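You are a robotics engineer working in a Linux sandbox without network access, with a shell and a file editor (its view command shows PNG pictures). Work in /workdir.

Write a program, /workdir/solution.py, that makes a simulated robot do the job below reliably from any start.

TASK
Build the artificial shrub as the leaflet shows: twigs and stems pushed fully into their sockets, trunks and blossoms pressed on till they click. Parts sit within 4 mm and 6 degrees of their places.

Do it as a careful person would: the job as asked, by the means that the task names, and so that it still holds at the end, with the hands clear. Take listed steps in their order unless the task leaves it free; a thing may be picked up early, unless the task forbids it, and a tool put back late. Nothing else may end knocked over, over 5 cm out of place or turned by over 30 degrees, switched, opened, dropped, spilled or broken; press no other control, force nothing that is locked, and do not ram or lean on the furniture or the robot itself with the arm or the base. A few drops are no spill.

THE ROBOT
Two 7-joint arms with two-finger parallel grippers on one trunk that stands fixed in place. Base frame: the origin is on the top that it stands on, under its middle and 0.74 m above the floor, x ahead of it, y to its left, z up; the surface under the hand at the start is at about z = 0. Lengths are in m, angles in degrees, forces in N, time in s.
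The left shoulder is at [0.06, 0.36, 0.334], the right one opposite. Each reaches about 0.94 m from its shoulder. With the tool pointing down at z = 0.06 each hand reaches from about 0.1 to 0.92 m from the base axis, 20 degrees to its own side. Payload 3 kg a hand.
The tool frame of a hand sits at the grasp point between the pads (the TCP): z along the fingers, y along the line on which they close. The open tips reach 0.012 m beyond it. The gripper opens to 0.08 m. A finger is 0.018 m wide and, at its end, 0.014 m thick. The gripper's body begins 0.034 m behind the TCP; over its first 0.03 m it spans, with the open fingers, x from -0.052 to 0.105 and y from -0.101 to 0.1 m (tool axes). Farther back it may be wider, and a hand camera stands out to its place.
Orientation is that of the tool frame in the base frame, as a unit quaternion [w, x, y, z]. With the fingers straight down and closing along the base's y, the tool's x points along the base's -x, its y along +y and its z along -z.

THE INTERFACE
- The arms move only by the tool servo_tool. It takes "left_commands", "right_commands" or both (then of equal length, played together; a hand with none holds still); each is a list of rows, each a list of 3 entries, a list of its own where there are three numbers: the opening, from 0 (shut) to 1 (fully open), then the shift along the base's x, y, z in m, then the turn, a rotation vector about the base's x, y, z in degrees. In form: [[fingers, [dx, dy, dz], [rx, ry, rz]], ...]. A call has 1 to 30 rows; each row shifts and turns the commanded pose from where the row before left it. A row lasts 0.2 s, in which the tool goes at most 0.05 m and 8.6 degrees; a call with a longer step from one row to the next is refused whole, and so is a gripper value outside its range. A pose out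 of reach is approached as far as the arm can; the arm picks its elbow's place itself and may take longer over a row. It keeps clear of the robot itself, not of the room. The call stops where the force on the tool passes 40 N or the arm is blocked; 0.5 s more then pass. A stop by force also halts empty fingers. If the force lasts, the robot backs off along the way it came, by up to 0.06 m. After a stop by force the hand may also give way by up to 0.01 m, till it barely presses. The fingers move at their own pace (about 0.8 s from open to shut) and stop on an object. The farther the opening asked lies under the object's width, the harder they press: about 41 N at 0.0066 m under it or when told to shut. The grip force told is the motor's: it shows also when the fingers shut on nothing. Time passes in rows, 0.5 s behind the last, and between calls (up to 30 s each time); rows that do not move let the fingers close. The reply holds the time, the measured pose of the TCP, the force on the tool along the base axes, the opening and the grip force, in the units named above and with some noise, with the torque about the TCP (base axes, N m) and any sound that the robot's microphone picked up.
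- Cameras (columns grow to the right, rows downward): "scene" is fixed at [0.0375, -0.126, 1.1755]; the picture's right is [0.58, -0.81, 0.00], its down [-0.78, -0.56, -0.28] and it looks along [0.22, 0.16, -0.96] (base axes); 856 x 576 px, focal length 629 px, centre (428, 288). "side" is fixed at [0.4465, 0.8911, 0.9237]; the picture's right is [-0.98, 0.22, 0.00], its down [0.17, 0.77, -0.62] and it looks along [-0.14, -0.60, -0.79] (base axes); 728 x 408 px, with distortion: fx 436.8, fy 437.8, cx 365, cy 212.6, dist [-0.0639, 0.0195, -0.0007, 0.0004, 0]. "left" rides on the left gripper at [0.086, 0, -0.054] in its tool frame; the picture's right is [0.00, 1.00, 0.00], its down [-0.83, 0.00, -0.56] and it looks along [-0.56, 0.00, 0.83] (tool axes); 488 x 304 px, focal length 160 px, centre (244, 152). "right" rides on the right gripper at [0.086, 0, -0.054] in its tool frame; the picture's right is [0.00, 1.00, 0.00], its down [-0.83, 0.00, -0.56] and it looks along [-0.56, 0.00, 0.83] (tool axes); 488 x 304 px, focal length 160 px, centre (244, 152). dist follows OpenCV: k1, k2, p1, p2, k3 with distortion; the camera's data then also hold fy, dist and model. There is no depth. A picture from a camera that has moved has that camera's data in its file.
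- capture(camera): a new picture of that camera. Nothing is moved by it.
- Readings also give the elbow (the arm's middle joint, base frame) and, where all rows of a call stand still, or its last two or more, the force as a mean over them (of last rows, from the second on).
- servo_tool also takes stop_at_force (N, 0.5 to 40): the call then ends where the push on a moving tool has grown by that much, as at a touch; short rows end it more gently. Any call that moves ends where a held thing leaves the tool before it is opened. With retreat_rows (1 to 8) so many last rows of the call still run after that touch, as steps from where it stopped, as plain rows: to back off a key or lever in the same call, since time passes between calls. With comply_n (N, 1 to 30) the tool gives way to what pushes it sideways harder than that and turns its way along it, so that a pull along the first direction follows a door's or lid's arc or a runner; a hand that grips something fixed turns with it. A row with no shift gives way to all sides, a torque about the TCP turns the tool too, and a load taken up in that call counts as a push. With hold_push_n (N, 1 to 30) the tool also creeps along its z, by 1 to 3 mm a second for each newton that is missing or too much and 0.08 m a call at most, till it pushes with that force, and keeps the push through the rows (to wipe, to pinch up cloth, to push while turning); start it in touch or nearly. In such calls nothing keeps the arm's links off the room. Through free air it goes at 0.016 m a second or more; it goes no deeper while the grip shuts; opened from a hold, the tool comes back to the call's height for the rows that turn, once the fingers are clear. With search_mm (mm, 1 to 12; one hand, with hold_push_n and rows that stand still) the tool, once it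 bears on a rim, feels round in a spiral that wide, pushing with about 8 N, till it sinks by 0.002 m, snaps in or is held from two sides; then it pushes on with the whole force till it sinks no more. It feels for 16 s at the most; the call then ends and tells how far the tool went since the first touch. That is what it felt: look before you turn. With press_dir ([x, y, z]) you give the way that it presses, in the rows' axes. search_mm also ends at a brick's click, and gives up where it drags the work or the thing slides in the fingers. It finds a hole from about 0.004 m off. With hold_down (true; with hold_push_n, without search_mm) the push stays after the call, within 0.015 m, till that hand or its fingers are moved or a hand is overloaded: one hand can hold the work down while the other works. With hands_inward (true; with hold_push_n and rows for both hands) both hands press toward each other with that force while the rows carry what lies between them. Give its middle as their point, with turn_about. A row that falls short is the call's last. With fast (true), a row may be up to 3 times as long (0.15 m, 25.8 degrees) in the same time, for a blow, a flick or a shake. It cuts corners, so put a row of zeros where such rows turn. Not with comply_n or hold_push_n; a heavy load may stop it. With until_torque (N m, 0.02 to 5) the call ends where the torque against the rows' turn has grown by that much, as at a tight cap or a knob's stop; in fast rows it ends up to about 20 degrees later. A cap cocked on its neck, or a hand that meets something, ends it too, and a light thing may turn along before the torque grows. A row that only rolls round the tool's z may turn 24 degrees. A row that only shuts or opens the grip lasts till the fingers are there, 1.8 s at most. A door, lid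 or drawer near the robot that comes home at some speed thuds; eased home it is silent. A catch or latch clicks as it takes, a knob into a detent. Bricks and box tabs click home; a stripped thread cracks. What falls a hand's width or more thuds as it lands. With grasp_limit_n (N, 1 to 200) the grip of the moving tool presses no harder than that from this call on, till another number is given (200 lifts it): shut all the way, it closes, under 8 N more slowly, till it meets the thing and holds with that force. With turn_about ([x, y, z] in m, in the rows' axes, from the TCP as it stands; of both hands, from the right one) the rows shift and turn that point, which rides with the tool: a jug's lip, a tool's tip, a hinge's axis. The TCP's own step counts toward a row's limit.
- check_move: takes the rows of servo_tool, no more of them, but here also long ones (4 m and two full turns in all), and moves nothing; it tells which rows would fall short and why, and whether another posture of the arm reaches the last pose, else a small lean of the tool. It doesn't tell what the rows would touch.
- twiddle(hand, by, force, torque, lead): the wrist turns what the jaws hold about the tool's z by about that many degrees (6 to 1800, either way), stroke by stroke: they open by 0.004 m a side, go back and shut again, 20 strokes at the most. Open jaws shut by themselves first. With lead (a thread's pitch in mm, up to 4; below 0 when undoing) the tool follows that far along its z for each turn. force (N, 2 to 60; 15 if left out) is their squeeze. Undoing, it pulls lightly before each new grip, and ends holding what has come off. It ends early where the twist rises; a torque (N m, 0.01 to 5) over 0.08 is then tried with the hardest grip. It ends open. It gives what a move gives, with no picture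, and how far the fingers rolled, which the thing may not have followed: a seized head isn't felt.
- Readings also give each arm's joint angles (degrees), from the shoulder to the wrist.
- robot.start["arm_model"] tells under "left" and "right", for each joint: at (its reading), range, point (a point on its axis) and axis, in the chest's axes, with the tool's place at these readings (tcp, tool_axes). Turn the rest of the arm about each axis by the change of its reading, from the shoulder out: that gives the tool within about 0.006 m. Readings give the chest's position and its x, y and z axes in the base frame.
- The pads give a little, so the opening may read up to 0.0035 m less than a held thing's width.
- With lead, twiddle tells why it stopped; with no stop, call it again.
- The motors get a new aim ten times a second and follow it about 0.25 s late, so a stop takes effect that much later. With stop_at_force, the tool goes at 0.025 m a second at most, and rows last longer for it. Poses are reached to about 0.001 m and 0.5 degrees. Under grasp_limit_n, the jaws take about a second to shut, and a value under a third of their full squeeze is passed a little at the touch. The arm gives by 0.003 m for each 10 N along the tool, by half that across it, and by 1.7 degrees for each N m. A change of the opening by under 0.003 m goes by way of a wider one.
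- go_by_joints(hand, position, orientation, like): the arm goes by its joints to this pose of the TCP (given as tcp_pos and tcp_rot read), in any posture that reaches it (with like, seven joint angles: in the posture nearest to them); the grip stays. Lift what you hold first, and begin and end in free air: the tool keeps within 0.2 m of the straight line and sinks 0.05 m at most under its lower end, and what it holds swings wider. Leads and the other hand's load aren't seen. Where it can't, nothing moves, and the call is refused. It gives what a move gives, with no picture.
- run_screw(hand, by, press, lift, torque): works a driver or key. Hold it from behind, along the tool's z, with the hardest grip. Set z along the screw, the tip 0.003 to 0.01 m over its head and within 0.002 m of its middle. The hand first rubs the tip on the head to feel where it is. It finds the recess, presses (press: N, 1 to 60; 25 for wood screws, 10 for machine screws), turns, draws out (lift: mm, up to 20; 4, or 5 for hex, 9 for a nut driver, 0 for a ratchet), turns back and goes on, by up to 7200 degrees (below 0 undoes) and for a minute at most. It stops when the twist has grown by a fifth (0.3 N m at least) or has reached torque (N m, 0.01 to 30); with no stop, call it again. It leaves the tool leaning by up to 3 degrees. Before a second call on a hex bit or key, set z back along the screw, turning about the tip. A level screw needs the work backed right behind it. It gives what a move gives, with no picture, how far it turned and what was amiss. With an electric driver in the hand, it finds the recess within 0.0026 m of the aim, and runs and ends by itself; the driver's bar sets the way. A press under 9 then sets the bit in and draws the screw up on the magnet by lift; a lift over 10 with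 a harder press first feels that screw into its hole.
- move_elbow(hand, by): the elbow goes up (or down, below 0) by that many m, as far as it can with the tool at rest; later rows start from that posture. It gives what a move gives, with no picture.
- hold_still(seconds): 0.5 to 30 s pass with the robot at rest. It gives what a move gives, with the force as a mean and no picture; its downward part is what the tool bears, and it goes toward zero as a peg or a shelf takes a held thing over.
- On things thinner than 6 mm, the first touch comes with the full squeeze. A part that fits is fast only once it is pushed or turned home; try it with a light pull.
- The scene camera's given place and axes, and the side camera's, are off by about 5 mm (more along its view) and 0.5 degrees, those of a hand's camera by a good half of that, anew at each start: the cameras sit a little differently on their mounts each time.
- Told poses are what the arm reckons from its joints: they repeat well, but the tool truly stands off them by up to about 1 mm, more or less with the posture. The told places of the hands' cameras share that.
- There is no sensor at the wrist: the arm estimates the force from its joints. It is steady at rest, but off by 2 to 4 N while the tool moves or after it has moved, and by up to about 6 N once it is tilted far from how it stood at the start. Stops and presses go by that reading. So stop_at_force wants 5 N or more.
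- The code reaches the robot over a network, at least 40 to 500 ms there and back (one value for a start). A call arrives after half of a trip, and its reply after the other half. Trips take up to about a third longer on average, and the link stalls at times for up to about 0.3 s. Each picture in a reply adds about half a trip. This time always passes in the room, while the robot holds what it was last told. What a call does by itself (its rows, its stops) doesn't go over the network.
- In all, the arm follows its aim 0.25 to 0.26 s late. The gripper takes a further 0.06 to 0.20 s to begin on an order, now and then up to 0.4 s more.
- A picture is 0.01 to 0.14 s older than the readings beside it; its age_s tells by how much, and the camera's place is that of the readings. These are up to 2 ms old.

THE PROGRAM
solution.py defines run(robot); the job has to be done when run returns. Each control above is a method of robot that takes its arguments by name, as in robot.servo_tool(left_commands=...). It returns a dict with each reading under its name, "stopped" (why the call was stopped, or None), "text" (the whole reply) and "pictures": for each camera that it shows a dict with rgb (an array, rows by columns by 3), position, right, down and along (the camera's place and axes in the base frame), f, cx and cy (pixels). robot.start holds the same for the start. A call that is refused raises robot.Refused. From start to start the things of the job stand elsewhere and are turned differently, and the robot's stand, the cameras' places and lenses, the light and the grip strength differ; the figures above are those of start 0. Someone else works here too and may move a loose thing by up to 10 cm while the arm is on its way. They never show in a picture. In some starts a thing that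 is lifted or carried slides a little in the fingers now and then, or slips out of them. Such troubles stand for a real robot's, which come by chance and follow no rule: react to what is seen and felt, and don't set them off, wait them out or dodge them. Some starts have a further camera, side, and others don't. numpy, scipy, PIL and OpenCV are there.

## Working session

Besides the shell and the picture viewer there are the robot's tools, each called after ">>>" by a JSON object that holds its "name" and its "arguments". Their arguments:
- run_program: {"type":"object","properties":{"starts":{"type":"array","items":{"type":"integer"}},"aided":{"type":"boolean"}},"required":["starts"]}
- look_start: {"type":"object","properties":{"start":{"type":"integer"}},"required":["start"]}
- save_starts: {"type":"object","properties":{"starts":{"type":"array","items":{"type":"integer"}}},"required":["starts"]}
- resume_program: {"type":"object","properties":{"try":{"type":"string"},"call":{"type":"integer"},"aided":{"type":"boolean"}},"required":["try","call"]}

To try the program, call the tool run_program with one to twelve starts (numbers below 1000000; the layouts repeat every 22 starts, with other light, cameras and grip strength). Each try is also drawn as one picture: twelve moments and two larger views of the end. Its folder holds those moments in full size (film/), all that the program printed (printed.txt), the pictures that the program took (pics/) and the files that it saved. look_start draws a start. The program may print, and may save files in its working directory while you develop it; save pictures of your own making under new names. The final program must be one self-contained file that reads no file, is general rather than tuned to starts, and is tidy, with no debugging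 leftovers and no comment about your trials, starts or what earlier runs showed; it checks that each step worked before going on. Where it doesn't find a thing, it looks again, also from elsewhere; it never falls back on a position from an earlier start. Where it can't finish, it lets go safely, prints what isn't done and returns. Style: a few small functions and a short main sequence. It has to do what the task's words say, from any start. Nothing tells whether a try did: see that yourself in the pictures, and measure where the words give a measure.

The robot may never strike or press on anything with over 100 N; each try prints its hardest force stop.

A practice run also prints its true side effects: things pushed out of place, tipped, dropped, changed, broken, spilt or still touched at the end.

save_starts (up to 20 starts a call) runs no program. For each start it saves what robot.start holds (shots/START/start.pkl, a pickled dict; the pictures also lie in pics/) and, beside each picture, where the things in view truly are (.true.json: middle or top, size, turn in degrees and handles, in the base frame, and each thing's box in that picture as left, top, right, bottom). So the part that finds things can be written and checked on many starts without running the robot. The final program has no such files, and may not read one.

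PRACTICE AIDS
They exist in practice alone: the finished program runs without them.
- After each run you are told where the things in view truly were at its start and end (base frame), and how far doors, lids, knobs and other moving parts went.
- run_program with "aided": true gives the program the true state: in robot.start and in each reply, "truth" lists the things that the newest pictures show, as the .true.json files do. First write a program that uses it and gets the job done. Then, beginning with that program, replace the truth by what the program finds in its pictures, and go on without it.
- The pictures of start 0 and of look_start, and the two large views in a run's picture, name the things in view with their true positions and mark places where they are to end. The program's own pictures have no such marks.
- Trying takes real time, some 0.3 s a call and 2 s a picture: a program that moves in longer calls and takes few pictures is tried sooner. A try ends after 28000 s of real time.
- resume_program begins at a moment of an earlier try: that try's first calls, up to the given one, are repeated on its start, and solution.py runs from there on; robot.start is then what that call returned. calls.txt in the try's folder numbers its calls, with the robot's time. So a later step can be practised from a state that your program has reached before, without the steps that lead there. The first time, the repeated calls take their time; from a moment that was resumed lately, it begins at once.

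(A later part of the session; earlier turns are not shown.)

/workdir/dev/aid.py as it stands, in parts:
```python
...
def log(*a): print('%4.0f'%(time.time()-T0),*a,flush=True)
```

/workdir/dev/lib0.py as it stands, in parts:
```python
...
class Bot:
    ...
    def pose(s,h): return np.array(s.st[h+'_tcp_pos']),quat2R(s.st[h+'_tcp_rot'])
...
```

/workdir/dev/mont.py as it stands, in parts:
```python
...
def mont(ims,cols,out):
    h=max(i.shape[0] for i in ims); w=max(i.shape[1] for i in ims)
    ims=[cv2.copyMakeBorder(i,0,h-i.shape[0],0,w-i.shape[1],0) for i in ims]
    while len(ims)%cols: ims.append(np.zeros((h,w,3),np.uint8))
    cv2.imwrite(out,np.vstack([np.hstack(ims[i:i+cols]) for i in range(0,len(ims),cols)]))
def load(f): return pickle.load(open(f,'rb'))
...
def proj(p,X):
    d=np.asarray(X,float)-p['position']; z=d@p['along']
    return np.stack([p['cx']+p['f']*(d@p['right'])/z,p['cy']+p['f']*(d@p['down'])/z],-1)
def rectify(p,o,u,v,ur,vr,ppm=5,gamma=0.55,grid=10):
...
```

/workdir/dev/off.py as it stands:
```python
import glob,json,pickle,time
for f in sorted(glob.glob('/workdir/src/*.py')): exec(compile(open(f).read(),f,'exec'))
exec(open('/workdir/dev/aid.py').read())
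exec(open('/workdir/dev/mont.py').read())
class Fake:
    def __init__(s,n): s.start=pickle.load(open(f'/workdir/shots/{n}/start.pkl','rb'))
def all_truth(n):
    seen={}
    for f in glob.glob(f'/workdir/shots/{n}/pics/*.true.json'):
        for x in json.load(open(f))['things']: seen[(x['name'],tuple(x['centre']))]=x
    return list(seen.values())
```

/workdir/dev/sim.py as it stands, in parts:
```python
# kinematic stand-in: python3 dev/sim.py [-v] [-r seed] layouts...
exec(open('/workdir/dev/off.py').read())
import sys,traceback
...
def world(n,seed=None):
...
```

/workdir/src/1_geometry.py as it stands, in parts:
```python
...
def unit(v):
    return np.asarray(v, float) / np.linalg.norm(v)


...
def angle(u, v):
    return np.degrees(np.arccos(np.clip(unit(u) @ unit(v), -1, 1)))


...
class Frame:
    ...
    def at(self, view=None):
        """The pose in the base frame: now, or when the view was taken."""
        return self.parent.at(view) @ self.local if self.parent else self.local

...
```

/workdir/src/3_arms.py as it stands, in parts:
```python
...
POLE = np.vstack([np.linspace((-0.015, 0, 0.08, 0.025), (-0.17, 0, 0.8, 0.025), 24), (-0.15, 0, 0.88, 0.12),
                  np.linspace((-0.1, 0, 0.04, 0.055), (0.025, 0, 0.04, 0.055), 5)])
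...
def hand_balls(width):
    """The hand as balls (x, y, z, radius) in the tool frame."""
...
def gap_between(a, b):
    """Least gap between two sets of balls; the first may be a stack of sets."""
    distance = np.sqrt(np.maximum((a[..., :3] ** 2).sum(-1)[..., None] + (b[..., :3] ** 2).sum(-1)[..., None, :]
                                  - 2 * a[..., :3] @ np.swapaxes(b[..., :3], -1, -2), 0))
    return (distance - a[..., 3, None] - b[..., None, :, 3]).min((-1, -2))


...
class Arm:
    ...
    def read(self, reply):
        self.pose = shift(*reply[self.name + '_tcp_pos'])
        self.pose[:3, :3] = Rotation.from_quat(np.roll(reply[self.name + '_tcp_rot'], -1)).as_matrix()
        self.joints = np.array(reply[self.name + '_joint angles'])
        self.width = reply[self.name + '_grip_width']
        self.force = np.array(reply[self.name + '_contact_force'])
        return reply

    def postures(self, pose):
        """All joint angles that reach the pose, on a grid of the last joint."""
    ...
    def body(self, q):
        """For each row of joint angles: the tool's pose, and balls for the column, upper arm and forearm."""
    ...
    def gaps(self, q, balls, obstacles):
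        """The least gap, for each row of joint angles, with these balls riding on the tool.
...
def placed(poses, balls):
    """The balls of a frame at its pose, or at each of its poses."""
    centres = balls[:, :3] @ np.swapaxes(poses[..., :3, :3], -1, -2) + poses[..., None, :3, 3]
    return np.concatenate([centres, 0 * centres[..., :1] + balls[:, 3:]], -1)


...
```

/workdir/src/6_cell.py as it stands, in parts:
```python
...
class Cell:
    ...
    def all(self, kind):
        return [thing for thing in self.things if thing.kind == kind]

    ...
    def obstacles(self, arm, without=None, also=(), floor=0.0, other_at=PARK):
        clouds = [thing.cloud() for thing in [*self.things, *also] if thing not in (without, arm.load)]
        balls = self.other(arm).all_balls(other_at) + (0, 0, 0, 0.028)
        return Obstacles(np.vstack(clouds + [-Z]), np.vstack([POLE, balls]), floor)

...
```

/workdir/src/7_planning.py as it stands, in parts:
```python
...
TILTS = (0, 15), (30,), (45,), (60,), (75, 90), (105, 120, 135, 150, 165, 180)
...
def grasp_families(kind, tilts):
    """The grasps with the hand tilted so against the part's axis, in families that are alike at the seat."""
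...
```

View /workdir/tmp/a.png

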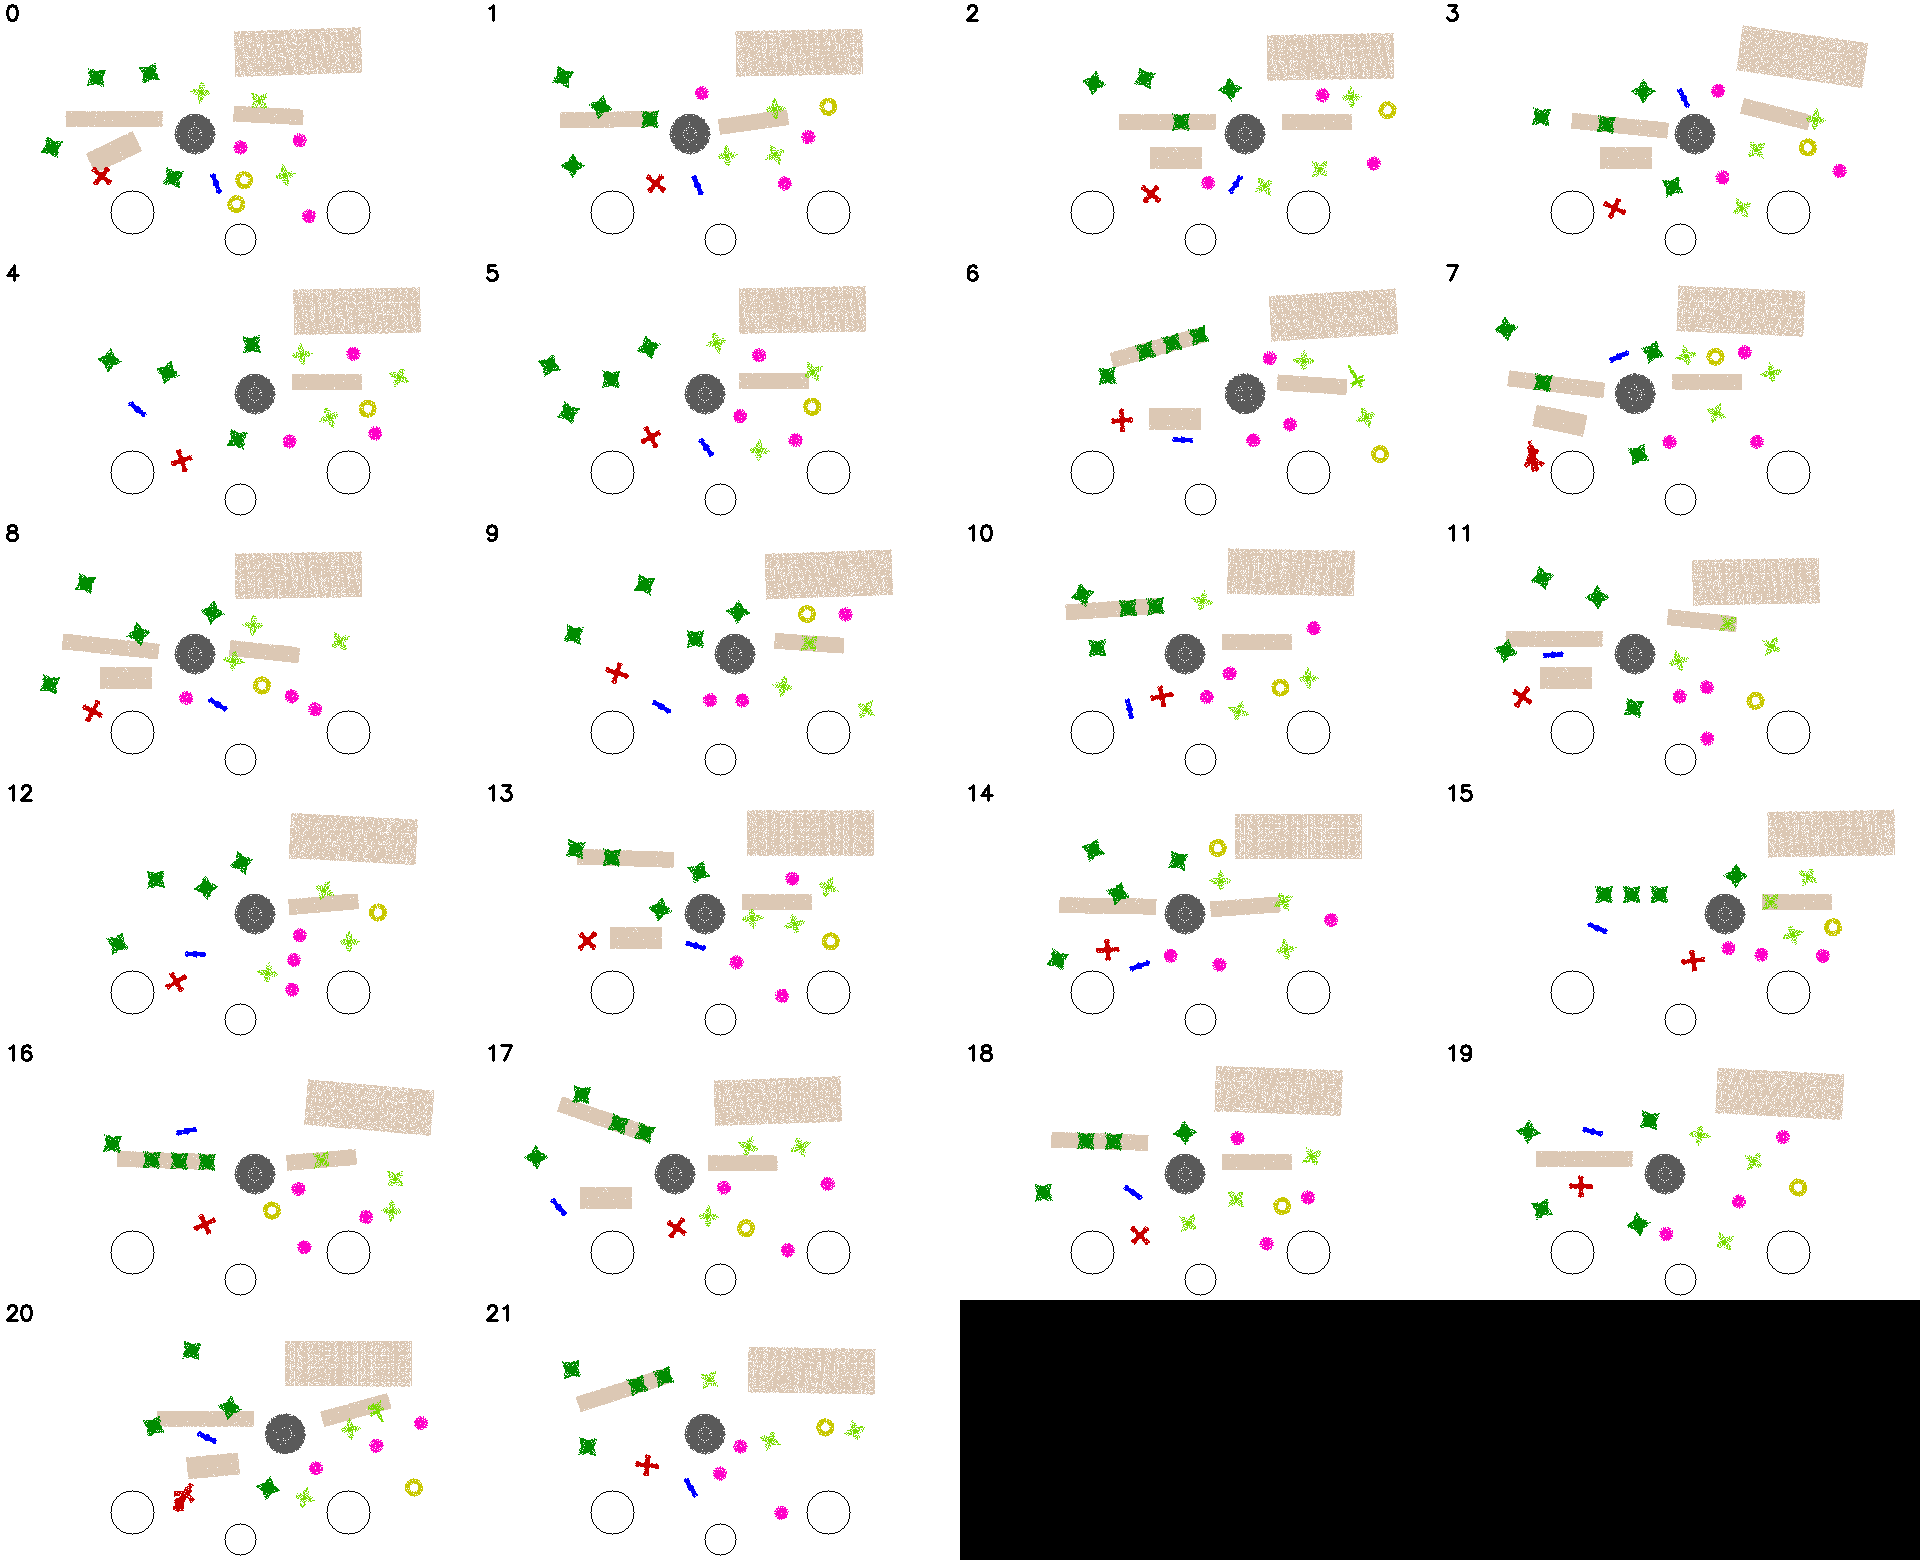

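```bash
cd /workdir; grep -v ' off ' runs/030_start1/printed.txt | awk '$1>=325 && $1<=560 || /Setback/' | grep -v -e 'settle.*block' | cut -c1-170 | head -90
```

```text
 326     settle twig [0.68]
 326   in hand [-0.1 -0.1  0.3 -0.3  0.2 -0. ]
 326        held twig err [ 0.5 -0.7  0.1] tilt 0/0 | 
 330   route 76
 336 refused it found no way there; nothing moved [33.1 59.2 49.4 40.2 -8.6 40.1 22.9] [-25.  50. 126. 128. -59.  80. -88.]
 348     miss [-1.2  0.2 -0.5] [ 0.   0.1 -0.3]
 356     settle twig [0.74]
 356   in hand [-0.  -0.2 -0.9  0.3  0.2 -0.2]
 356        held twig err [-0.3  0.3 -0.2] tilt 52/52 | 
 356   shrub 0.67
 357   measured 0.73 [-0.4 -0.5 50.1] tilt 0.4 grip [-0.2 -0.1 -0.4  0.3  0.  -0.1]
 357        measured twig err [-0.1 -0.  -0.2] tilt 52/52 | lower err [-0.3  0.6  0.4] tilt 0/0
 359   measured 0.73 [-0.5 -0.5 32.1] tilt 0.2 grip [-0.2 -0.1 -0.5  0.3  0.1 -0.1]
 359        measured twig err [-0.   0.2 -0.4] tilt 52/52 | lower err [-0.3  0.4  0.4] tilt 0/0
 361   measured 0.74 [-0.3 -0.1 24. ] tilt 0.0 grip [-0.2 -0.2 -0.6  0.3  0.1 -0.1]
 361        measured twig err [ 0.4 -0.1  0.6] tilt 52/52 | lower err [-0.2  0.3  0.4] tilt 0/0
 363     push 4.0 F 0.8 lag -0.0
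 363     push 2.0 F 0.5 lag -0.5
 364     push 2.0 F 0.9 lag 0.2
 365     push 12.2 F 0.4 lag -0.4
 366     push 1.5 F -1.0 lag -0.3
 367     push 1.5 F -0.9 lag 0.5
 368     push 1.5 F 1.1 lag 0.9
 369     push 1.5 F 3.6 lag 2.3
 369   ended at -0.6 F 7.0 False
 372     settle twig [0.44 0.74]
 372   seated 0.74 [  0.2   0.1  -0.1   2.3  -1.3 -11.8]
 372        seated twig err [-0.8  0.6 -0.1] tilt 55/55 | 
 372 CHECKPOINT 5 call 219
 381 PICK twig [0.369 0.233 0.01 ] left tilt 15 cost 1.3 [ 0.  -0.9  0.5]
 382   route 96
 395     settle twig [0.07]
Setback: the twig is not where it was.
 421   look: the right arm did not get to its place
 431     settle planter [0.7]
 431     settle stem [0.8]
 431     settle stem [0.76]
 431     settle blossom [0.8]
 432     settle stem [0.7]
 432     settle blossom [0.82]
 432     settle blossom [0.82]
 432     settle twig [0.76]
 432     settle twig [0.72]
 432     settle upper [0.82]
 432 CHECKPOINT 6 call 273
 441 PICK twig [0.369 0.234 0.011] left tilt -15 cost 0.9 [ 0.  -0.9  0.5]
 449     settle twig [0.82]
 449        loose twig err [-0.2 -0.   0.7] tilt 6/6 | 
 451     settle twig [0.76]
 451        loose twig err [-0.3  0.1  0.5] tilt 6/6 | 
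 452   width 0.0212
Setback: the fingers did not close on the twig.
 482     settle planter [0.65]
 482     settle stem [0.75]
 483     settle stem [0.81]
 483     settle blossom [0.79]
 483     settle stem [0.71]
 483     settle blossom [0.72]
 483     settle blossom [0.75]
 483     settle twig [0.67]
 483     settle twig [0.72]
 484     settle upper [0.75]
 484 CHECKPOINT 7 call 323
 492 PICK twig [0.369 0.246 0.011] left tilt 15 cost -0.1 [ 0.  -0.9  0.5]
 501     settle twig [0.68]
 501        loose twig err [-0.  -0.   0.8] tilt 9/9 | 
 503     settle twig [0.66]
 503        loose twig err [-0.   0.   0.6] tilt 9/9 | 
 504   width 0.0238
 507     settle twig [0.64]
 507   in hand [ 0.8 -0.2 -1.  -0.1 -0.5 -0.3]
 507        held twig err [0.2 0.2 0.9] tilt 9/9 | 
 515     settle twig [0.71]
 515   in hand [ 0.6 -0.  -1.3 -0.1 -0.4 -0.2]
 515        held twig err [ 0.7 -0.5  0.7] tilt 62/62 | 
 515   shrub 0.59
 516   measured 0.72 [-0.2  1.1 50.1] tilt 0.3 grip [-0.1 -0.  -0.3 -0.1 -0.1 -0. ]
 516        measured twig err [ 0.7 -0.2 -0.5] tilt 62/62 | lower err [-0.1 -0.   0.4] tilt 0/0
 517   measured 0.73 [-0.2  0.3 32.7] tilt 0.2 grip [-0.  -0.  -0.5 -0.  -0.1 -0.1]
 517        measured twig err [-0.1  0.  -0.5] tilt 62/62 | lower err [ 0.  -0.2  0.4] tilt 0/0
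 519   measured 0.72 [ 0.4  0.  24.2] tilt 0.1 grip [ 0.  -0.  -0.6 -0.  -0.2 -0.1]
 519        measured twig err [ 0.6  0.3 -0.1] tilt 62/62 | lower err [ 0.1 -0.2  0.4] tilt 0/0
 521     push 4.0 F -0.2 lag 0.3
 522     push 2.0 F -0.4 lag -0.5
 522     push 2.0 F -0.4 lag -0.4
 524     push 12.2 F -0.8 lag 0.2
 525     push 1.5 F -0.2 lag 0.4
 526     push 1.5 F -0.4 lag -0.3
 527     push 1.5 F 0.6 lag 0.0
 528     push 1.5 F 3.7 lag 1.5
```

```bash
cd /workdir; grep -v ' off ' runs/030_start2/printed.txt | awk '$1>=160 && $1<=250' | cut -c1-170 | head -60; echo; grep -B8 -A1 Setback runs/030_start3/printed.txt | cut -c1-170
```

```text
 160     push 1.5 F 7.5 lag 2.6
 160   ended at -0.5 F 7.7 False
 163     settle ring [0.41 0.4  0.41 0.4  0.42]
 163   seated 0.42 [-0.1  0.3  0.4 -0.6  1.1  0.3]
 163        seated ring err [ 2.2 -0.1  1.2] tilt 1/0 | 
 163 CHECKPOINT 2 call 108
 167 PICK lower [0.121 0.163 0.   ] right tilt 15 cost -0.1 [-0.  0.  1.]
 172     settle lower [0.79]
 172        loose lower err [1.6 0.7 0.2] tilt 0/0 | 
 174     settle lower [0.75]
 174        loose lower err [1.7 0.6 0.1] tilt 0/0 | 
 175   width 0.0208
 177     settle lower [0.73]
 177   in hand [-0.4 -0.6  0.3 -0.3  0.1 -0. ]
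 177        held lower err [ 1.2  0.9 -0.3] tilt 0/0 | 
 188     settle lower [0.72]
 188   in hand [-0.1 -0.6  0.1 -0.2 -0.   0.1]
 188        held lower err [ 0.6  1.8 -1. ] tilt 0/0 | 
 188   shrub 0.56
 188   measured 0.65 [-1.3 -2.4 52.3] tilt 0.1 grip [-0.  -0.4  0.  -0.  -0.  -0.1]
 188        measured lower err [ 0.7  1.7 -0.3] tilt 0/0 | planter err [0.3 2.  0. ] tilt 0/0
 190   measured 0.65 [ 0.1 -0.2 34. ] tilt 0.2 grip [-0.  -0.5  0.  -0.1 -0.  -0. ]
 190        measured lower err [0.4 0.9 0.4] tilt 0/1 | planter err [0.2 1.6 0. ] tilt 0/0
 193   measured 0.64 [-0.1 -0.  25.8] tilt 0.2 grip [-0.1 -0.5  0.1 -0.1 -0.   0. ]
 193        measured lower err [0.1 1.2 0.2] tilt 0/0 | planter err [0.1 1.2 0. ] tilt 0/0
 195     push 4.0 F -0.3 lag 0.2
 195     push 2.0 F 5.0 lag 1.3
 195   ended at 20.3 F 5.0 False
 198     settle lower [0.66]
 198   in hand [-0.1 -0.6  0.1 -0.2  0.   0.1]
 198        held lower err [-0.2  1.2  0.5] tilt 0/0 | 
 198   measured 0.63 [ 0.1 -0.1 26.7] tilt 0.3 grip [-0.  -0.4  0.   0.  -0.  -0.1]
 198        measured lower err [0.1 1.1 0.1] tilt 0/0 | planter err [ 0.1  1.3 -0. ] tilt 0/0
 200     push 4.0 F 0.2 lag 0.2
 201     push 2.0 F 4.2 lag 1.0
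 202     push 2.0 F 10.1 lag 2.8
 202   ended at 19.8 F 10.1 False
 203     settle lower [0.67]
 203   in hand [-0.2 -0.6  0.1 -0.2 -0.1  0.1]
 203        held lower err [ 0.4  1.5 -0.5] tilt 0/1 | 
 204   measured 0.64 [ 0.6 -0.4 27.3] tilt 0.3 grip [-0.  -0.4  0.  -0.  -0.1 -0.1]
 204        measured lower err [ 0.5  1.4 -0.3] tilt 0/1 | planter err [-0.   1.6 -0. ] tilt 0/0
 205     push 4.0 F 1.0 lag 0.6
 206     push 2.0 F 6.2 lag 2.5
 206   ended at 21.5 F 7.5 False
 208     settle lower [0.64]
 208   in hand [-0.1 -0.6  0.  -0.2 -0.1  0.1]
 208        held lower err [ 0.6  0.5 -0.1] tilt 0/1 | 
 208   measured 0.63 [ 0.3  1.6 26.7] tilt 0.3 grip [-0.  -0.4  0.  -0.  -0.1 -0.1]
 208        measured lower err [0.6 0.6 0.1] tilt 0/1 | planter err [-0.   1.2 -0. ] tilt 0/0
 210     push 4.0 F 0.7 lag 0.5
 211     push 2.0 F 4.2 lag 1.5
 212     push 2.0 F 10.8 lag 2.8
 212   ended at 19.8 F 10.8 False
 213     settle lower [0.67]
 213   in hand [-0.2 -0.6  0.1 -0.3 -0.1  0.2]
 213        held lower err [-0.4  0.9  0.2] tilt 1/1 | 
 214   measured 0.63 [-0.1  0.1 26.7] tilt 0.5 grip [-0.1 -0.4  0.  -0.1 -0.1 -0. ]
 214        measured lower err [-0.3  0.7  0.1] tilt 0/1 | planter err [-0.3  1.4 -0. ] tilt 0/0
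 215     push 4.0 F 0.4 lag -0.3

 289     push 1.5 F 0.7 lag 0.1
 290     push 1.5 F -0.2 lag 0.3
 290     push 1.5 F 0.3 lag 0.5
 291     push 1.5 F 3.4 lag 1.6
 291   ended at -1.4 F 4.7 False
 293     settle twig [0.14 0.18 0.23 0.22 0.21]
 293   seated 0.23 [-0.1 -0.2 -0.4  3.5  0.6  1.5]
 293        seated twig err [5.9 1.9 5.4] tilt 60/65 | 
Setback: the twig is not seen in its seat.
 333     settle planter [0.63]
--
 433     push 1.5 F 0.1 lag 0.1
 433     push 1.5 F 0.3 lag 0.1
 434     push 1.5 F 1.9 lag 0.7
 435     push 1.5 F 7.0 lag 2.0
 435   ended at -1.0 F 7.0 False
 438     settle twig [0.22 0.21 0.21 0.21 0.21]
 438   seated 0.22 [-0.  -0.1  0.   0.6 -1.   3.8]
 438        seated twig err [ 0.6 -1.7  2.2] tilt 52/55 | 
Setback: the twig is not seen in its seat.
 451 off left [-22.  -2. -19. 124.  35.  76.  81.] [-44.  -2.   2. 124.  35.  76.  80.]
```

```bash
cd /workdir; grep -e slot -e calibrated runs/030_start*/printed.txt; grep -v ' off ' runs/030_start2/printed.txt | awk '$1>=215 && $1<=370' | grep -v -e settle -e push -e 'in hand' -e held | cut -c1-170 | head -60; ls runs/030_start2 | grep lower | tr '\n' ' '; ls runs/030_start3 | grep twig | tr '\n' ' '
```

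```text
runs/030_start0/printed.txt:  34 calibrated 0.61
runs/030_start0/printed.txt:  98 calibrated 0.79
runs/030_start0/printed.txt:  98 slot 93.40922907862634
runs/030_start0/printed.txt:  98 slot 93.03722342088844
runs/030_start1/printed.txt:  44 calibrated 0.66
runs/030_start1/printed.txt: 123 calibrated 0.78
runs/030_start1/printed.txt: 124 slot 92.3351859552369
runs/030_start1/printed.txt: 124 slot 92.23201169405246
runs/030_start2/printed.txt:  50 calibrated 0.68
runs/030_start2/printed.txt: 118 calibrated 0.78
runs/030_start2/printed.txt: 120 slot 93.43296299900413
runs/030_start2/printed.txt: 120 slot 92.76210390030752
runs/030_start3/printed.txt:  53 calibrated 0.63
runs/030_start3/printed.txt: 121 calibrated 0.79
runs/030_start3/printed.txt: 123 slot -88.651360647653
runs/030_start3/printed.txt: 123 slot -88.81980221909653
 217   ended at 20.2 F 9.9 False
 219   measured 0.61 [-0.7  0.5 27.4] tilt 0.1 grip [-0.  -0.4 -0.  -0.  -0.1 -0. ]
 219        measured lower err [ 0.4  0.6 -0.2] tilt 0/0 | planter err [-0.1  1.4 -0. ] tilt 0/0
 222   ended at 21.5 F 7.5 False
 224   measured 0.62 [-0.2 -2.4 27.1] tilt 0.2 grip [-0.1 -0.4 -0.  -0.  -0.1 -0. ]
 224        measured lower err [0.4 1.5 0.5] tilt 0/0 | planter err [ 0.2  1.6 -0. ] tilt 0/0
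 227   ended at 21.6 F 7.8 False
 229   measured 0.63 [ 0.3  2.4 27.2] tilt 0.2 grip [-0.1 -0.4  0.  -0.  -0.1 -0. ]
 229        measured lower err [ 0.5  1.8 -0.4] tilt 0/0 | planter err [ 0.   1.8 -0. ] tilt 0/0
 231   ended at 21.7 F 8.1 False
 233   measured 0.64 [ 1.8 -1.9 27.1] tilt 0.2 grip [-0.  -0.4 -0.  -0.1 -0.1 -0. ]
 233        measured lower err [0.7 1.4 0.5] tilt 0/0 | planter err [ 0.1  1.5 -0. ] tilt 0/0
 236   ended at 20.6 F 5.0 False
 238   measured 0.63 [-1.   0.6 26.6] tilt 0.2 grip [-0.1 -0.4 -0.  -0.  -0.1 -0. ]
 238        measured lower err [0.5 1.3 0. ] tilt 0/0 | planter err [ 0.2  1.5 -0. ] tilt 0/0
 240   ended at 21.5 F 7.8 False
 242   measured 0.63 [-0.4 -2.1 27.2] tilt 0.2 grip [-0.1 -0.4 -0.  -0.1 -0.1 -0. ]
 242        measured lower err [0.1 1.1 0.6] tilt 0/0 | planter err [ 0.1  1.5 -0. ] tilt 0/0
 245   ended at 21.7 F 8.1 False
 250 ASIDE lower [[0.0, -0.0, 1.0], [0.56, 0.012, 0.0]] 12
 262        loose lower err [ 1.7  0.5 -0.1] tilt 0/0 | 
 307 CHECKPOINT 3 call 240
 314 PICK lower [0.559 0.012 0.003] left tilt 0 cost -0.6 [-0. -0.  1.]
 323        loose lower err [-0.1  0.3  3.1] tilt 1/0 | 
 324        loose lower err [0.4 0.3 1.9] tilt 0/0 | 
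 325   width 0.0208
 333   shrub 0.58
 333   measured 0.60 [ 1.7 -0.4 50.5] tilt 0.2 grip [-0.   0.1  0.2  0.2  0.1  0.2]
 333        measured lower err [ 0.1 -0.6  0.9] tilt 0/0 | planter err [ 0.6 -0.4 -0. ] tilt 0/0
 336   measured 0.59 [ 0.   0.1 34.1] tilt 0.1 grip [-0.1  0.1  0.2  0.2  0.2  0.2]
 336        measured lower err [-0.4 -0.2  1.5] tilt 0/0 | planter err [ 0.7 -0.3 -0. ] tilt 0/0
 337   measured 0.59 [-0.  -0.1 25.7] tilt 0.1 grip [-0.2  0.1  0.4  0.2  0.2  0.2]
 337        measured lower err [-0.  -0.2  1.1] tilt 0/0 | planter err [ 0.8 -0.3 -0. ] tilt 0/0
 340   ended at 21.7 F 8.1 False
 341   measured 0.59 [-0.1 -0.2 25.4] tilt 0.6 grip [-0.  0.  0. -0. -0.  0.]
 341        measured lower err [ 0.2  0.  -0.2] tilt 1/0 | planter err [ 0.5 -0.  -0. ] tilt 0/0
 349       reply servo_tool heard: snap
 349   ended at -0.1 F 4.2 True
 351   seated 0.64 [-0.1 -0.   0.1 -0.1 -0.  -0.2]
 351        seated lower err [ 0.4 -0.1  0.5] tilt 0/0 | 
 351 CHECKPOINT 4 call 276
v030_lower.jpg v031_lower.jpg v032_lower.jpg v033_lower.jpg v034_lower.jpg v035_lower.jpg v036_lower.jpg v037_lower.jpg v038_lower.jpg v039_lower.jpg v040_lower.jpg v041_lower.jpg v042_lower.jpg v043_lower.jpg v044_lower.jpg v045_lower.jpg v046_lower.jpg v047_lower.jpg v064_lower.jpg v065_lower.jpg v066_lower.jpg v067_lower.jpg v068_lower.jpg v069_lower.jpg v070_lower.jpg v071_lower.jpg v037_twig.jpg v038_twig.jpg v039_twig.jpg v040_twig.jpg v041_twig.jpg v042_twig.jpg v043_twig.jpg v060_twig.jpg v061_twig.jpg v062_twig.jpg v063_twig.jpg v064_twig.jpg v065_twig.jpg v066_twig.jpg v083_twig.jpg v084_twig.jpg v085_twig.jpg v086_twig.jpg v087_twig.jpg v088_twig.jpg v089_twig.jpg v090_twig.jpg v091_twig.jpg v092_twig.jpg v093_twig.jpg v094_twig.jpg v095_twig.jpg v096_twig.jpg 
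```

```bash
cd /workdir; python3 - <<'P'
exec(open('/workdir/dev/mont.py').read())
import json,glob,os
ims=[]
for run,y in(('030_start0',.15),('030_start2',-.15),('030_start3',-.05)):
    fs=sorted(glob.glob(f'runs/{run}/pics/*_[lr]*.png'),key=lambda f:int(os.path.basename(f).split('_')[0]))[2:]
    k=0
    for f in fs[:26]:
        p=json.load(open(f[:-3]+'json')); p={k:np.array(v) for k,v in p.items()}; p['rgb']=cv2.imread(f)[...,::-1]
        o=np.array([.32,y,.08])
        if abs(np.linalg.norm(p['position']-o)-.17)<.012 and k<6:
            ims.append(rectify(p,o,[0,-1,0],[1,0,0],(-20,20),(-20,20),ppm=6,gamma=.7,grid=20)); k+=1
    while k<6: ims.append(ims[-1]*0); k+=1
mont(ims,6,'tmp/a.png')
P
```

```text
(no output)
```

View /workdir/tmp/a.png

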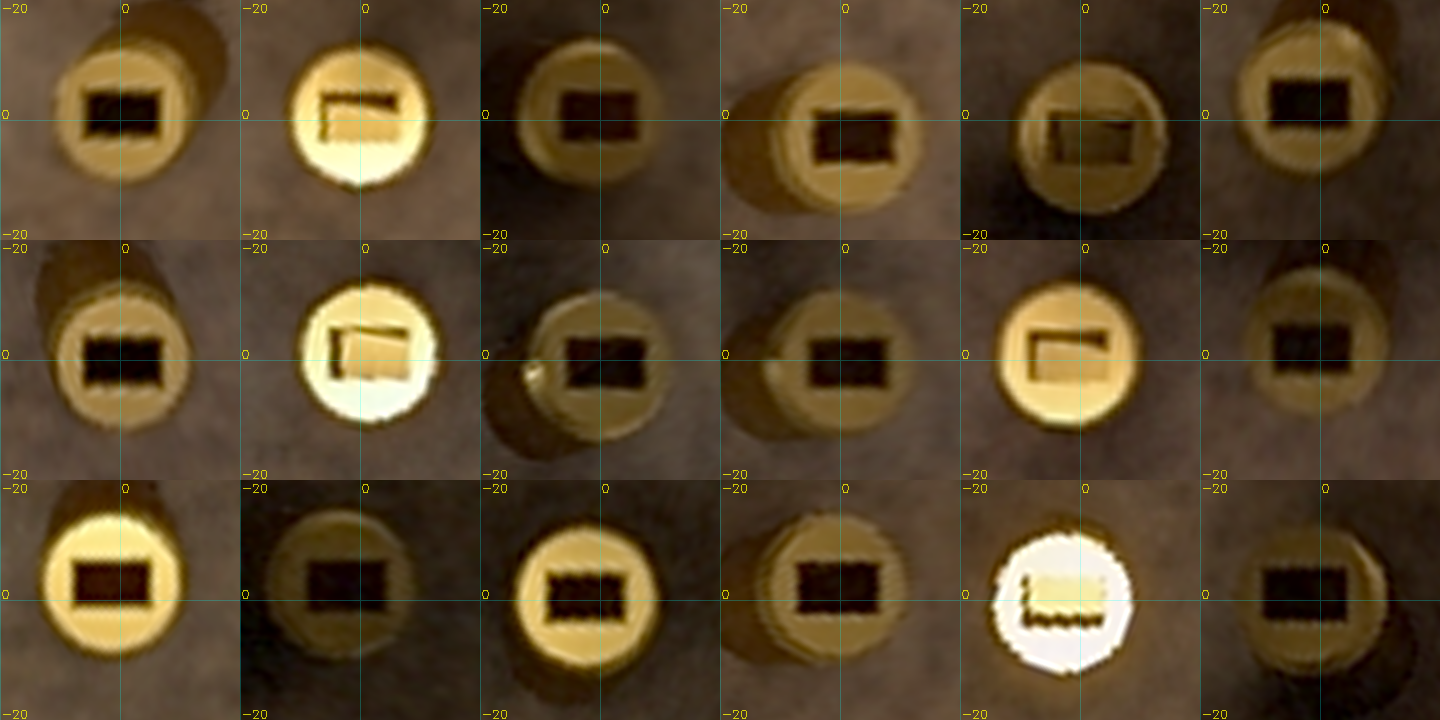

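```bash
cd /workdir; cat > dev/slot.py <<'P'
exec(open('/workdir/dev/mont.py').read())
import json,glob,os
for run,y in(('030_start0',.15),('030_start1',.1),('030_start2',-.15),('030_start3',-.05),('026_start9',None)):
    if y is None: continue
    fs=sorted(glob.glob(f'runs/{run}/pics/*_[lr]*.png'),key=lambda f:int(os.path.basename(f).split('_')[0]))[2:]
    out=[]; tot=0; t2=0
    for f in fs[:26]:
        p=json.load(open(f[:-3]+'json')); p={k:np.array(v) for k,v in p.items()}; rgb=cv2.imread(f).astype(np.float32)
        o=np.array([.32,y,.08])
        if abs(np.linalg.norm(p['position']-o)-.17)<.012:
            g=np.mgrid[-.02:.02:.00025,-.02:.02:.00025]; X=o+np.dstack([g[0],g[1],0*g[0]]); m=(proj(p,X)-.5).astype(np.float32)
            im=cv2.remap(rgb,m[...,0],m[...,1],cv2.INTER_CUBIC); yl=cv2.GaussianBlur(np.float32(np.log(im[...,2]+9)-np.log(im[...,0]+9)+np.log(im[...,1]+9)*.5),(0,0),3)
            k=np.float32((np.hypot(*g)<.012)&(np.hypot(*g)>.009))[30:-30,30:-30]; r=cv2.matchTemplate(yl,k,cv2.TM_CCORR); j,i=cv2.minMaxLoc(r)[3]; c=(np.array([i,j])-30)*.00025
            L=cv2.GaussianBlur(im.mean(2),(0,0),2.5); gx,gy=np.gradient(L); z=(gx+1j*gy)[np.hypot(g[0]-c[0],g[1]-c[1])<.009]
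            w=np.abs(z)**2; s=(w*np.exp(4j*np.angle(z))).sum()/w.sum(); tot+=s*abs(s)**2; t2+=(z**2).sum()/w.sum()
            out.append('%.1f(%.2f)'%(np.degrees(np.angle(s))/4,abs(s)))
    print(run,*out,'->%.2f'%(np.degrees(np.angle(tot))/4),'%.1f'%(np.degrees(np.angle(t2))/2))
P
python3 dev/slot.py
```

```text
030_start0 -1.0(0.69) -4.3(0.38) -0.1(0.75) 0.6(0.78) -2.9(0.58) -0.3(0.79) ->-0.51 -9.5
030_start1 -0.2(0.61) -1.0(0.33) 0.1(0.76) -0.0(0.80) 0.4(0.78) 1.3(0.75) ->0.30 -15.7
030_start2 0.2(0.42) -1.5(0.27) -3.6(0.63) -0.3(0.76) -2.5(0.24) 0.5(0.70) ->-0.80 -24.6
030_start3 -1.8(0.37) -0.5(0.78) 1.2(0.32) 0.4(0.66) 33.6(0.08) -0.1(0.79) ->-0.17 -46.3/workdir/dev/slot.py:12: RuntimeWarning: invalid value encountered in log
  im=cv2.remap(rgb,m[...,0],m[...,1],cv2.INTER_CUBIC); yl=cv2.GaussianBlur(np.float32(np.log(im[...,2]+9)-np.log(im[...,0]+9)+np.log(im[...,1]+9)*.5),(0,0),3)
```

```bash
cd /workdir
cat > tmp/d1.py <<'P'
import sys; sys.argv=['x']; __name__='x'
exec(open('/workdir/dev/sim.py').read())
cell=world(11); t=min(cell.all('blossom'),key=lambda t:t.local[0,3])
cell.things=[x for x in cell.things if x.kind in('planter','blossom')]
for arm in cell.arms:
  ob=cell.obstacles(arm,t)
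  for tilts in TILTS[:3]:
    for fam in grasp_families('blossom',tilts):
        best=[]
        for g in fam:
            tool=t.at()@g.pose; balls=hand_balls(g.width+.02); q=arm.postures(tool)
            if not len(q): continue
            gp=arm.gaps(q,balls,ob); i=gp.argmax()
            T,col,up,fo=arm.body(q[i]); hand=placed(T,balls)
            best.append((round(gp[i],4),round(float(gap_between(hand,ob.balls)[0]),3),round(float(gap_between(hand,np.hstack([col,up]))[0]),3),round(float(gap_between(np.hstack([up,fo]),ob.balls)[0]),3)))
        print(arm.name,round(np.degrees(np.arctan2(-fam[0].pose[2,0],-fam[0].pose[2,2]))),[tuple(map(float,b)) for b in sorted(best)[::-1][:3]])
P
python3 tmp/d1.py; python3 - <<'P'
import cv2,numpy as np
a=cv2.imread('/workdir/shots/11/pics/000_scene.png')[330:560,250:520]
b=cv2.imread('/workdir/runs/030_start0/pics/221_left.png')[0:200,0:200]; b=(255*(b/255.)**.6).astype(np.uint8)
cv2.imwrite('/workdir/tmp/a.png',np.hstack([cv2.resize(a,(704,600),interpolation=cv2.INTER_CUBIC),cv2.resize(b,(600,600),interpolation=cv2.INTER_CUBIC)]))
P
```

```text
left 0 [(-0.129, 0.001, 0.281, 0.033), (-0.1932, -0.005, 0.295, 0.017), (-0.1957, -0.006, 0.281, 0.033)]
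left 15 [(-0.0228, 0.012, 0.304, 0.023), (-0.0394, 0.01, 0.325, 0.034), (-0.0406, 0.01, 0.327, 0.02)]
left -15 [(-0.1217, 0.002, 0.283, 0.007), (-0.1678, -0.003, 0.298, 0.003), (-0.169, -0.003, 0.285, 0.003)]
left 30 [(0.008, 0.021, 0.336, 0.06), (0.008, 0.018, 0.34, 0.023), (-0.0216, 0.012, 0.343, 0.055)]
left -30 [(0.008, 0.018, 0.311, 0.049), (0.008, 0.018, 0.309, 0.023), (-0.0216, 0.012, 0.307, 0.013)]
left 45 [(-0.0389, 0.01, 0.322, 0.035), (-0.0743, 0.007, 0.324, 0.032), (-0.1202, 0.002, 0.3, 0.05)]
left -45 [(-0.0389, 0.01, 0.322, 0.041), (-0.0743, 0.007, 0.33, 0.016), (-0.1202, 0.002, 0.3, 0.05)]
right 0 [(-0.129, 0.001, 0.098, 0.083), (-0.1932, -0.005, 0.101, 0.019), (-0.1957, -0.006, 0.078, 0.002)]
right 15 [(-0.0228, 0.012, 0.09, 0.014), (-0.0394, 0.01, 0.087, 0.015), (-0.0406, 0.01, 0.06, 0.069)]
right -15 [(-0.1217, 0.002, 0.048, 0.008), (-0.1678, -0.003, 0.09, 0.016), (-0.169, -0.003, 0.081, 0.018)]
right 30 [(0.008, 0.021, 0.058, 0.094), (0.008, 0.018, 0.047, 0.066), (-0.0281, 0.011, 0.051, 0.064)]
right -30 [(0.008, 0.018, 0.058, 0.094), (0.008, 0.018, 0.047, 0.071), (-0.0281, 0.011, 0.051, 0.064)]
right 45 [(-0.0173, 0.02, 0.029, 0.153), (-0.0389, 0.01, 0.062, 0.119), (-0.0743, 0.007, 0.05, 0.071)]
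right -45 [(-0.0093, 0.02, 0.029, 0.146), (-0.0389, 0.01, 0.062, 0.119), (-0.0743, 0.007, 0.05, 0.077)]
```

View /workdir/tmp/a.png

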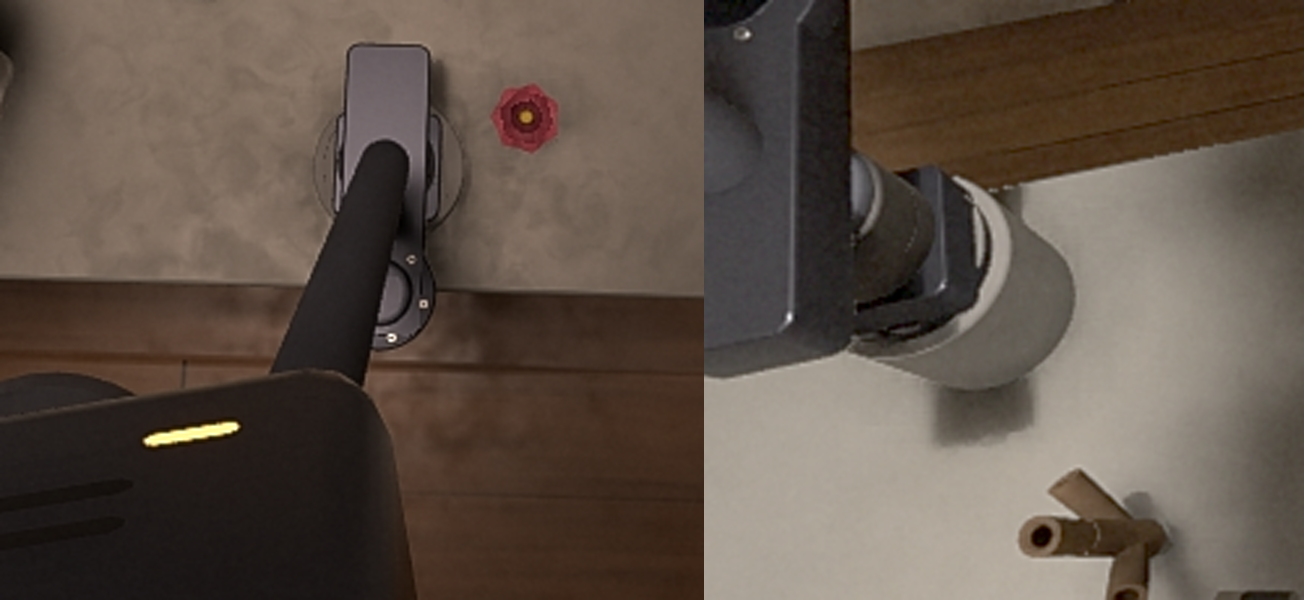

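```bash
cd /workdir; cat > tmp/d2.py <<'P'
exec(open('/workdir/dev/off.py').read())
import os
c=[]
for f in glob.glob('runs/030_start*/pics/*_[lr]*.png'):
    p=json.load(open(f[:-3]+'json')); p={k:np.array(v) for k,v in p.items()}
    pts=np.array([[0,0,0],[0,0,.25]]); uv=proj(p,pts); d=(pts-p['position'])@p['along']
    if (d>.1).all() and (uv>20).all() and (uv<(468,284)).all(): c.append((np.linalg.norm(uv[0]-uv[1]),f,p))
c.sort(key=lambda t:-t[0]); print(len(c)); ims=[]; seen=[]
for s,f,p in c:
    if any(np.linalg.norm(p['position']-q)<.15 for q in seen): continue
    seen.append(p['position']); im=cv2.resize((255*(cv2.imread(f)/255.)**.6).astype(np.uint8),None,fx=1.5,fy=1.5,interpolation=cv2.INTER_CUBIC)
    for b in POLE:
        d=(b[:3]-p['position'])@p['along']
        if d>.05: cv2.circle(im,tuple((proj(p,b[:3])*1.5).astype(int)),int(b[3]*160/d*1.5),(0,255,255),1)
    cv2.putText(im,str(p['position'].round(2))+f[9:],(2,14),0,.5,(255,255,255),1); ims.append(im)
    if len(ims)==4: break
mont(ims,2,'tmp/a.jpg')
P
python3 tmp/d2.py
```

```text
13
```

View /workdir/tmp/a.jpg

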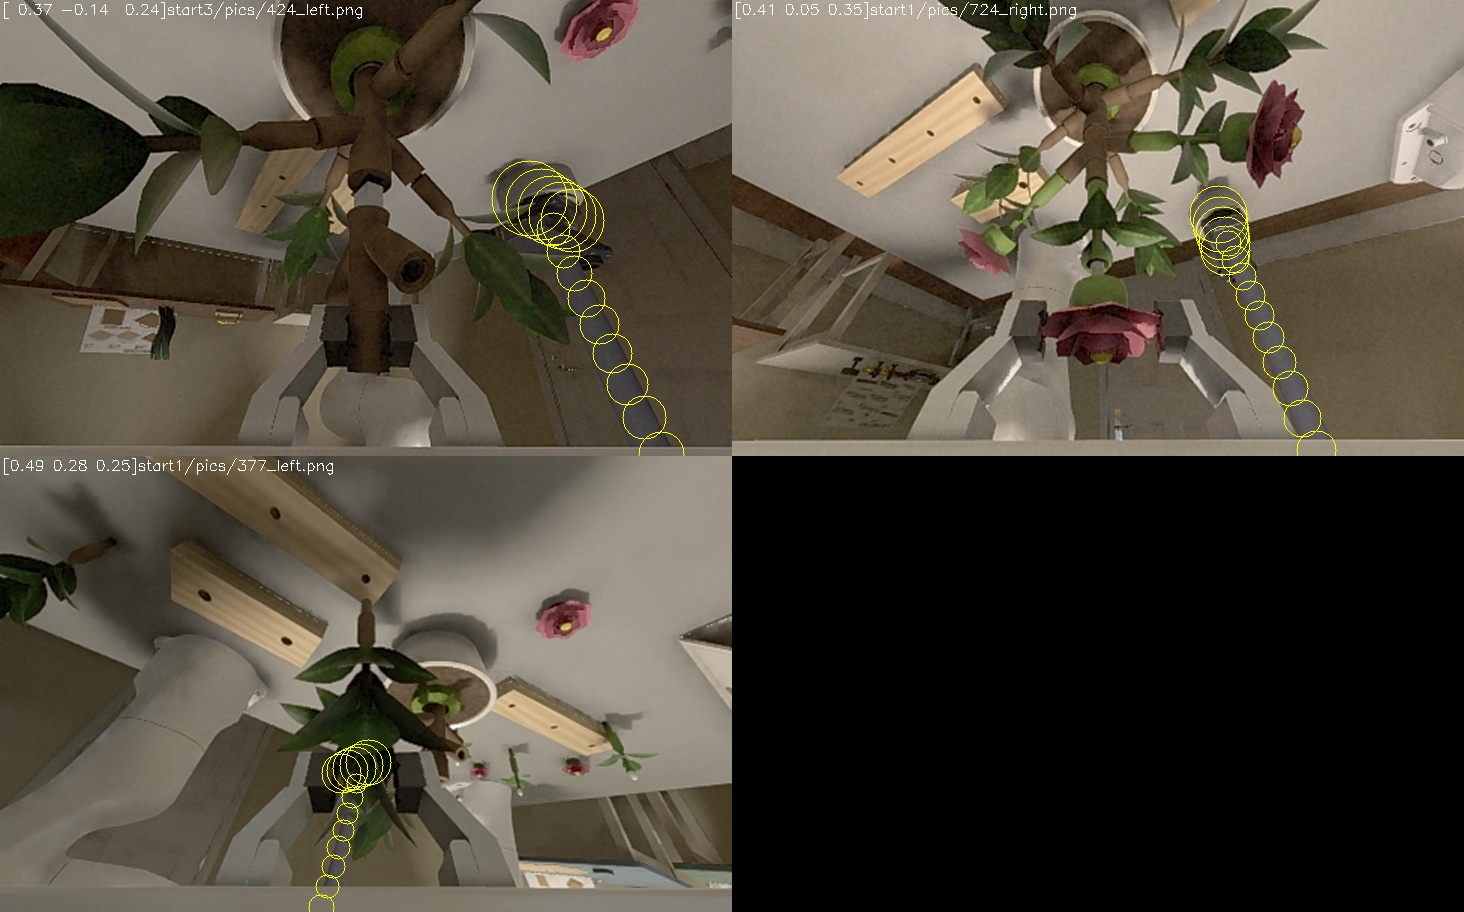

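```bash
cd /workdir; cat > tmp/d2.py <<'P'
exec(open('/workdir/dev/off.py').read())
c=[]
for f in glob.glob('runs/0[23]*/pics/*_[lr]*.png')+glob.glob('shots/*/pics/*_side.png'):
    p=json.load(open(f[:-3]+'json')); p={k:np.array(v) for k,v in p.items()}
    if 'f' not in p: continue
    pts=np.array([[0.07,0,0],[0,0,.12],[-.1,0,.08]]); uv=proj(p,pts); d=(pts-p['position'])@p['along']
    if (d>.05).all() and (uv>5).all() and (uv<(2*p['cx']-5,2*p['cy']-5)).all(): c.append((p['f']/d.mean(),f,p))
c.sort(key=lambda t:-t[0]); print(len(c)); ims=[]; seen=[]
for s,f,p in c:
    u=unit(p['position']-[0,0,.05])
    if any(angle(u,q)<22 for q in seen): continue
    seen.append(u); k=1700/s; o=proj(p,[0,0,.06]); M=np.array([[k,0,220-k*o[0]],[0,k,220-k*o[1]]])
    im=cv2.warpAffine((255*(cv2.imread(f)/255.)**.55).astype(np.uint8),M,(440,440),flags=cv2.INTER_CUBIC)
    P=lambda x:tuple(((proj(p,x)-o)*k+220).astype(int))
    for z,col in((0,(0,255,255)),(.05,(0,255,0)),(.1,(255,0,255))):
        q=[(-.05,-.05,z),(.05,-.05,z),(.05,.05,z),(-.05,.05,z)]
        for i in range(4): cv2.line(im,P(q[i]),P(q[i-1]),col,1)
    cv2.putText(im,str(p['position'].round(2)),(2,14),0,.5,(255,255,255),1); ims.append(im)
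    if len(ims)==6: break
mont(ims,3,'tmp/a.jpg')
P
python3 tmp/d2.py
```

```text
425
```

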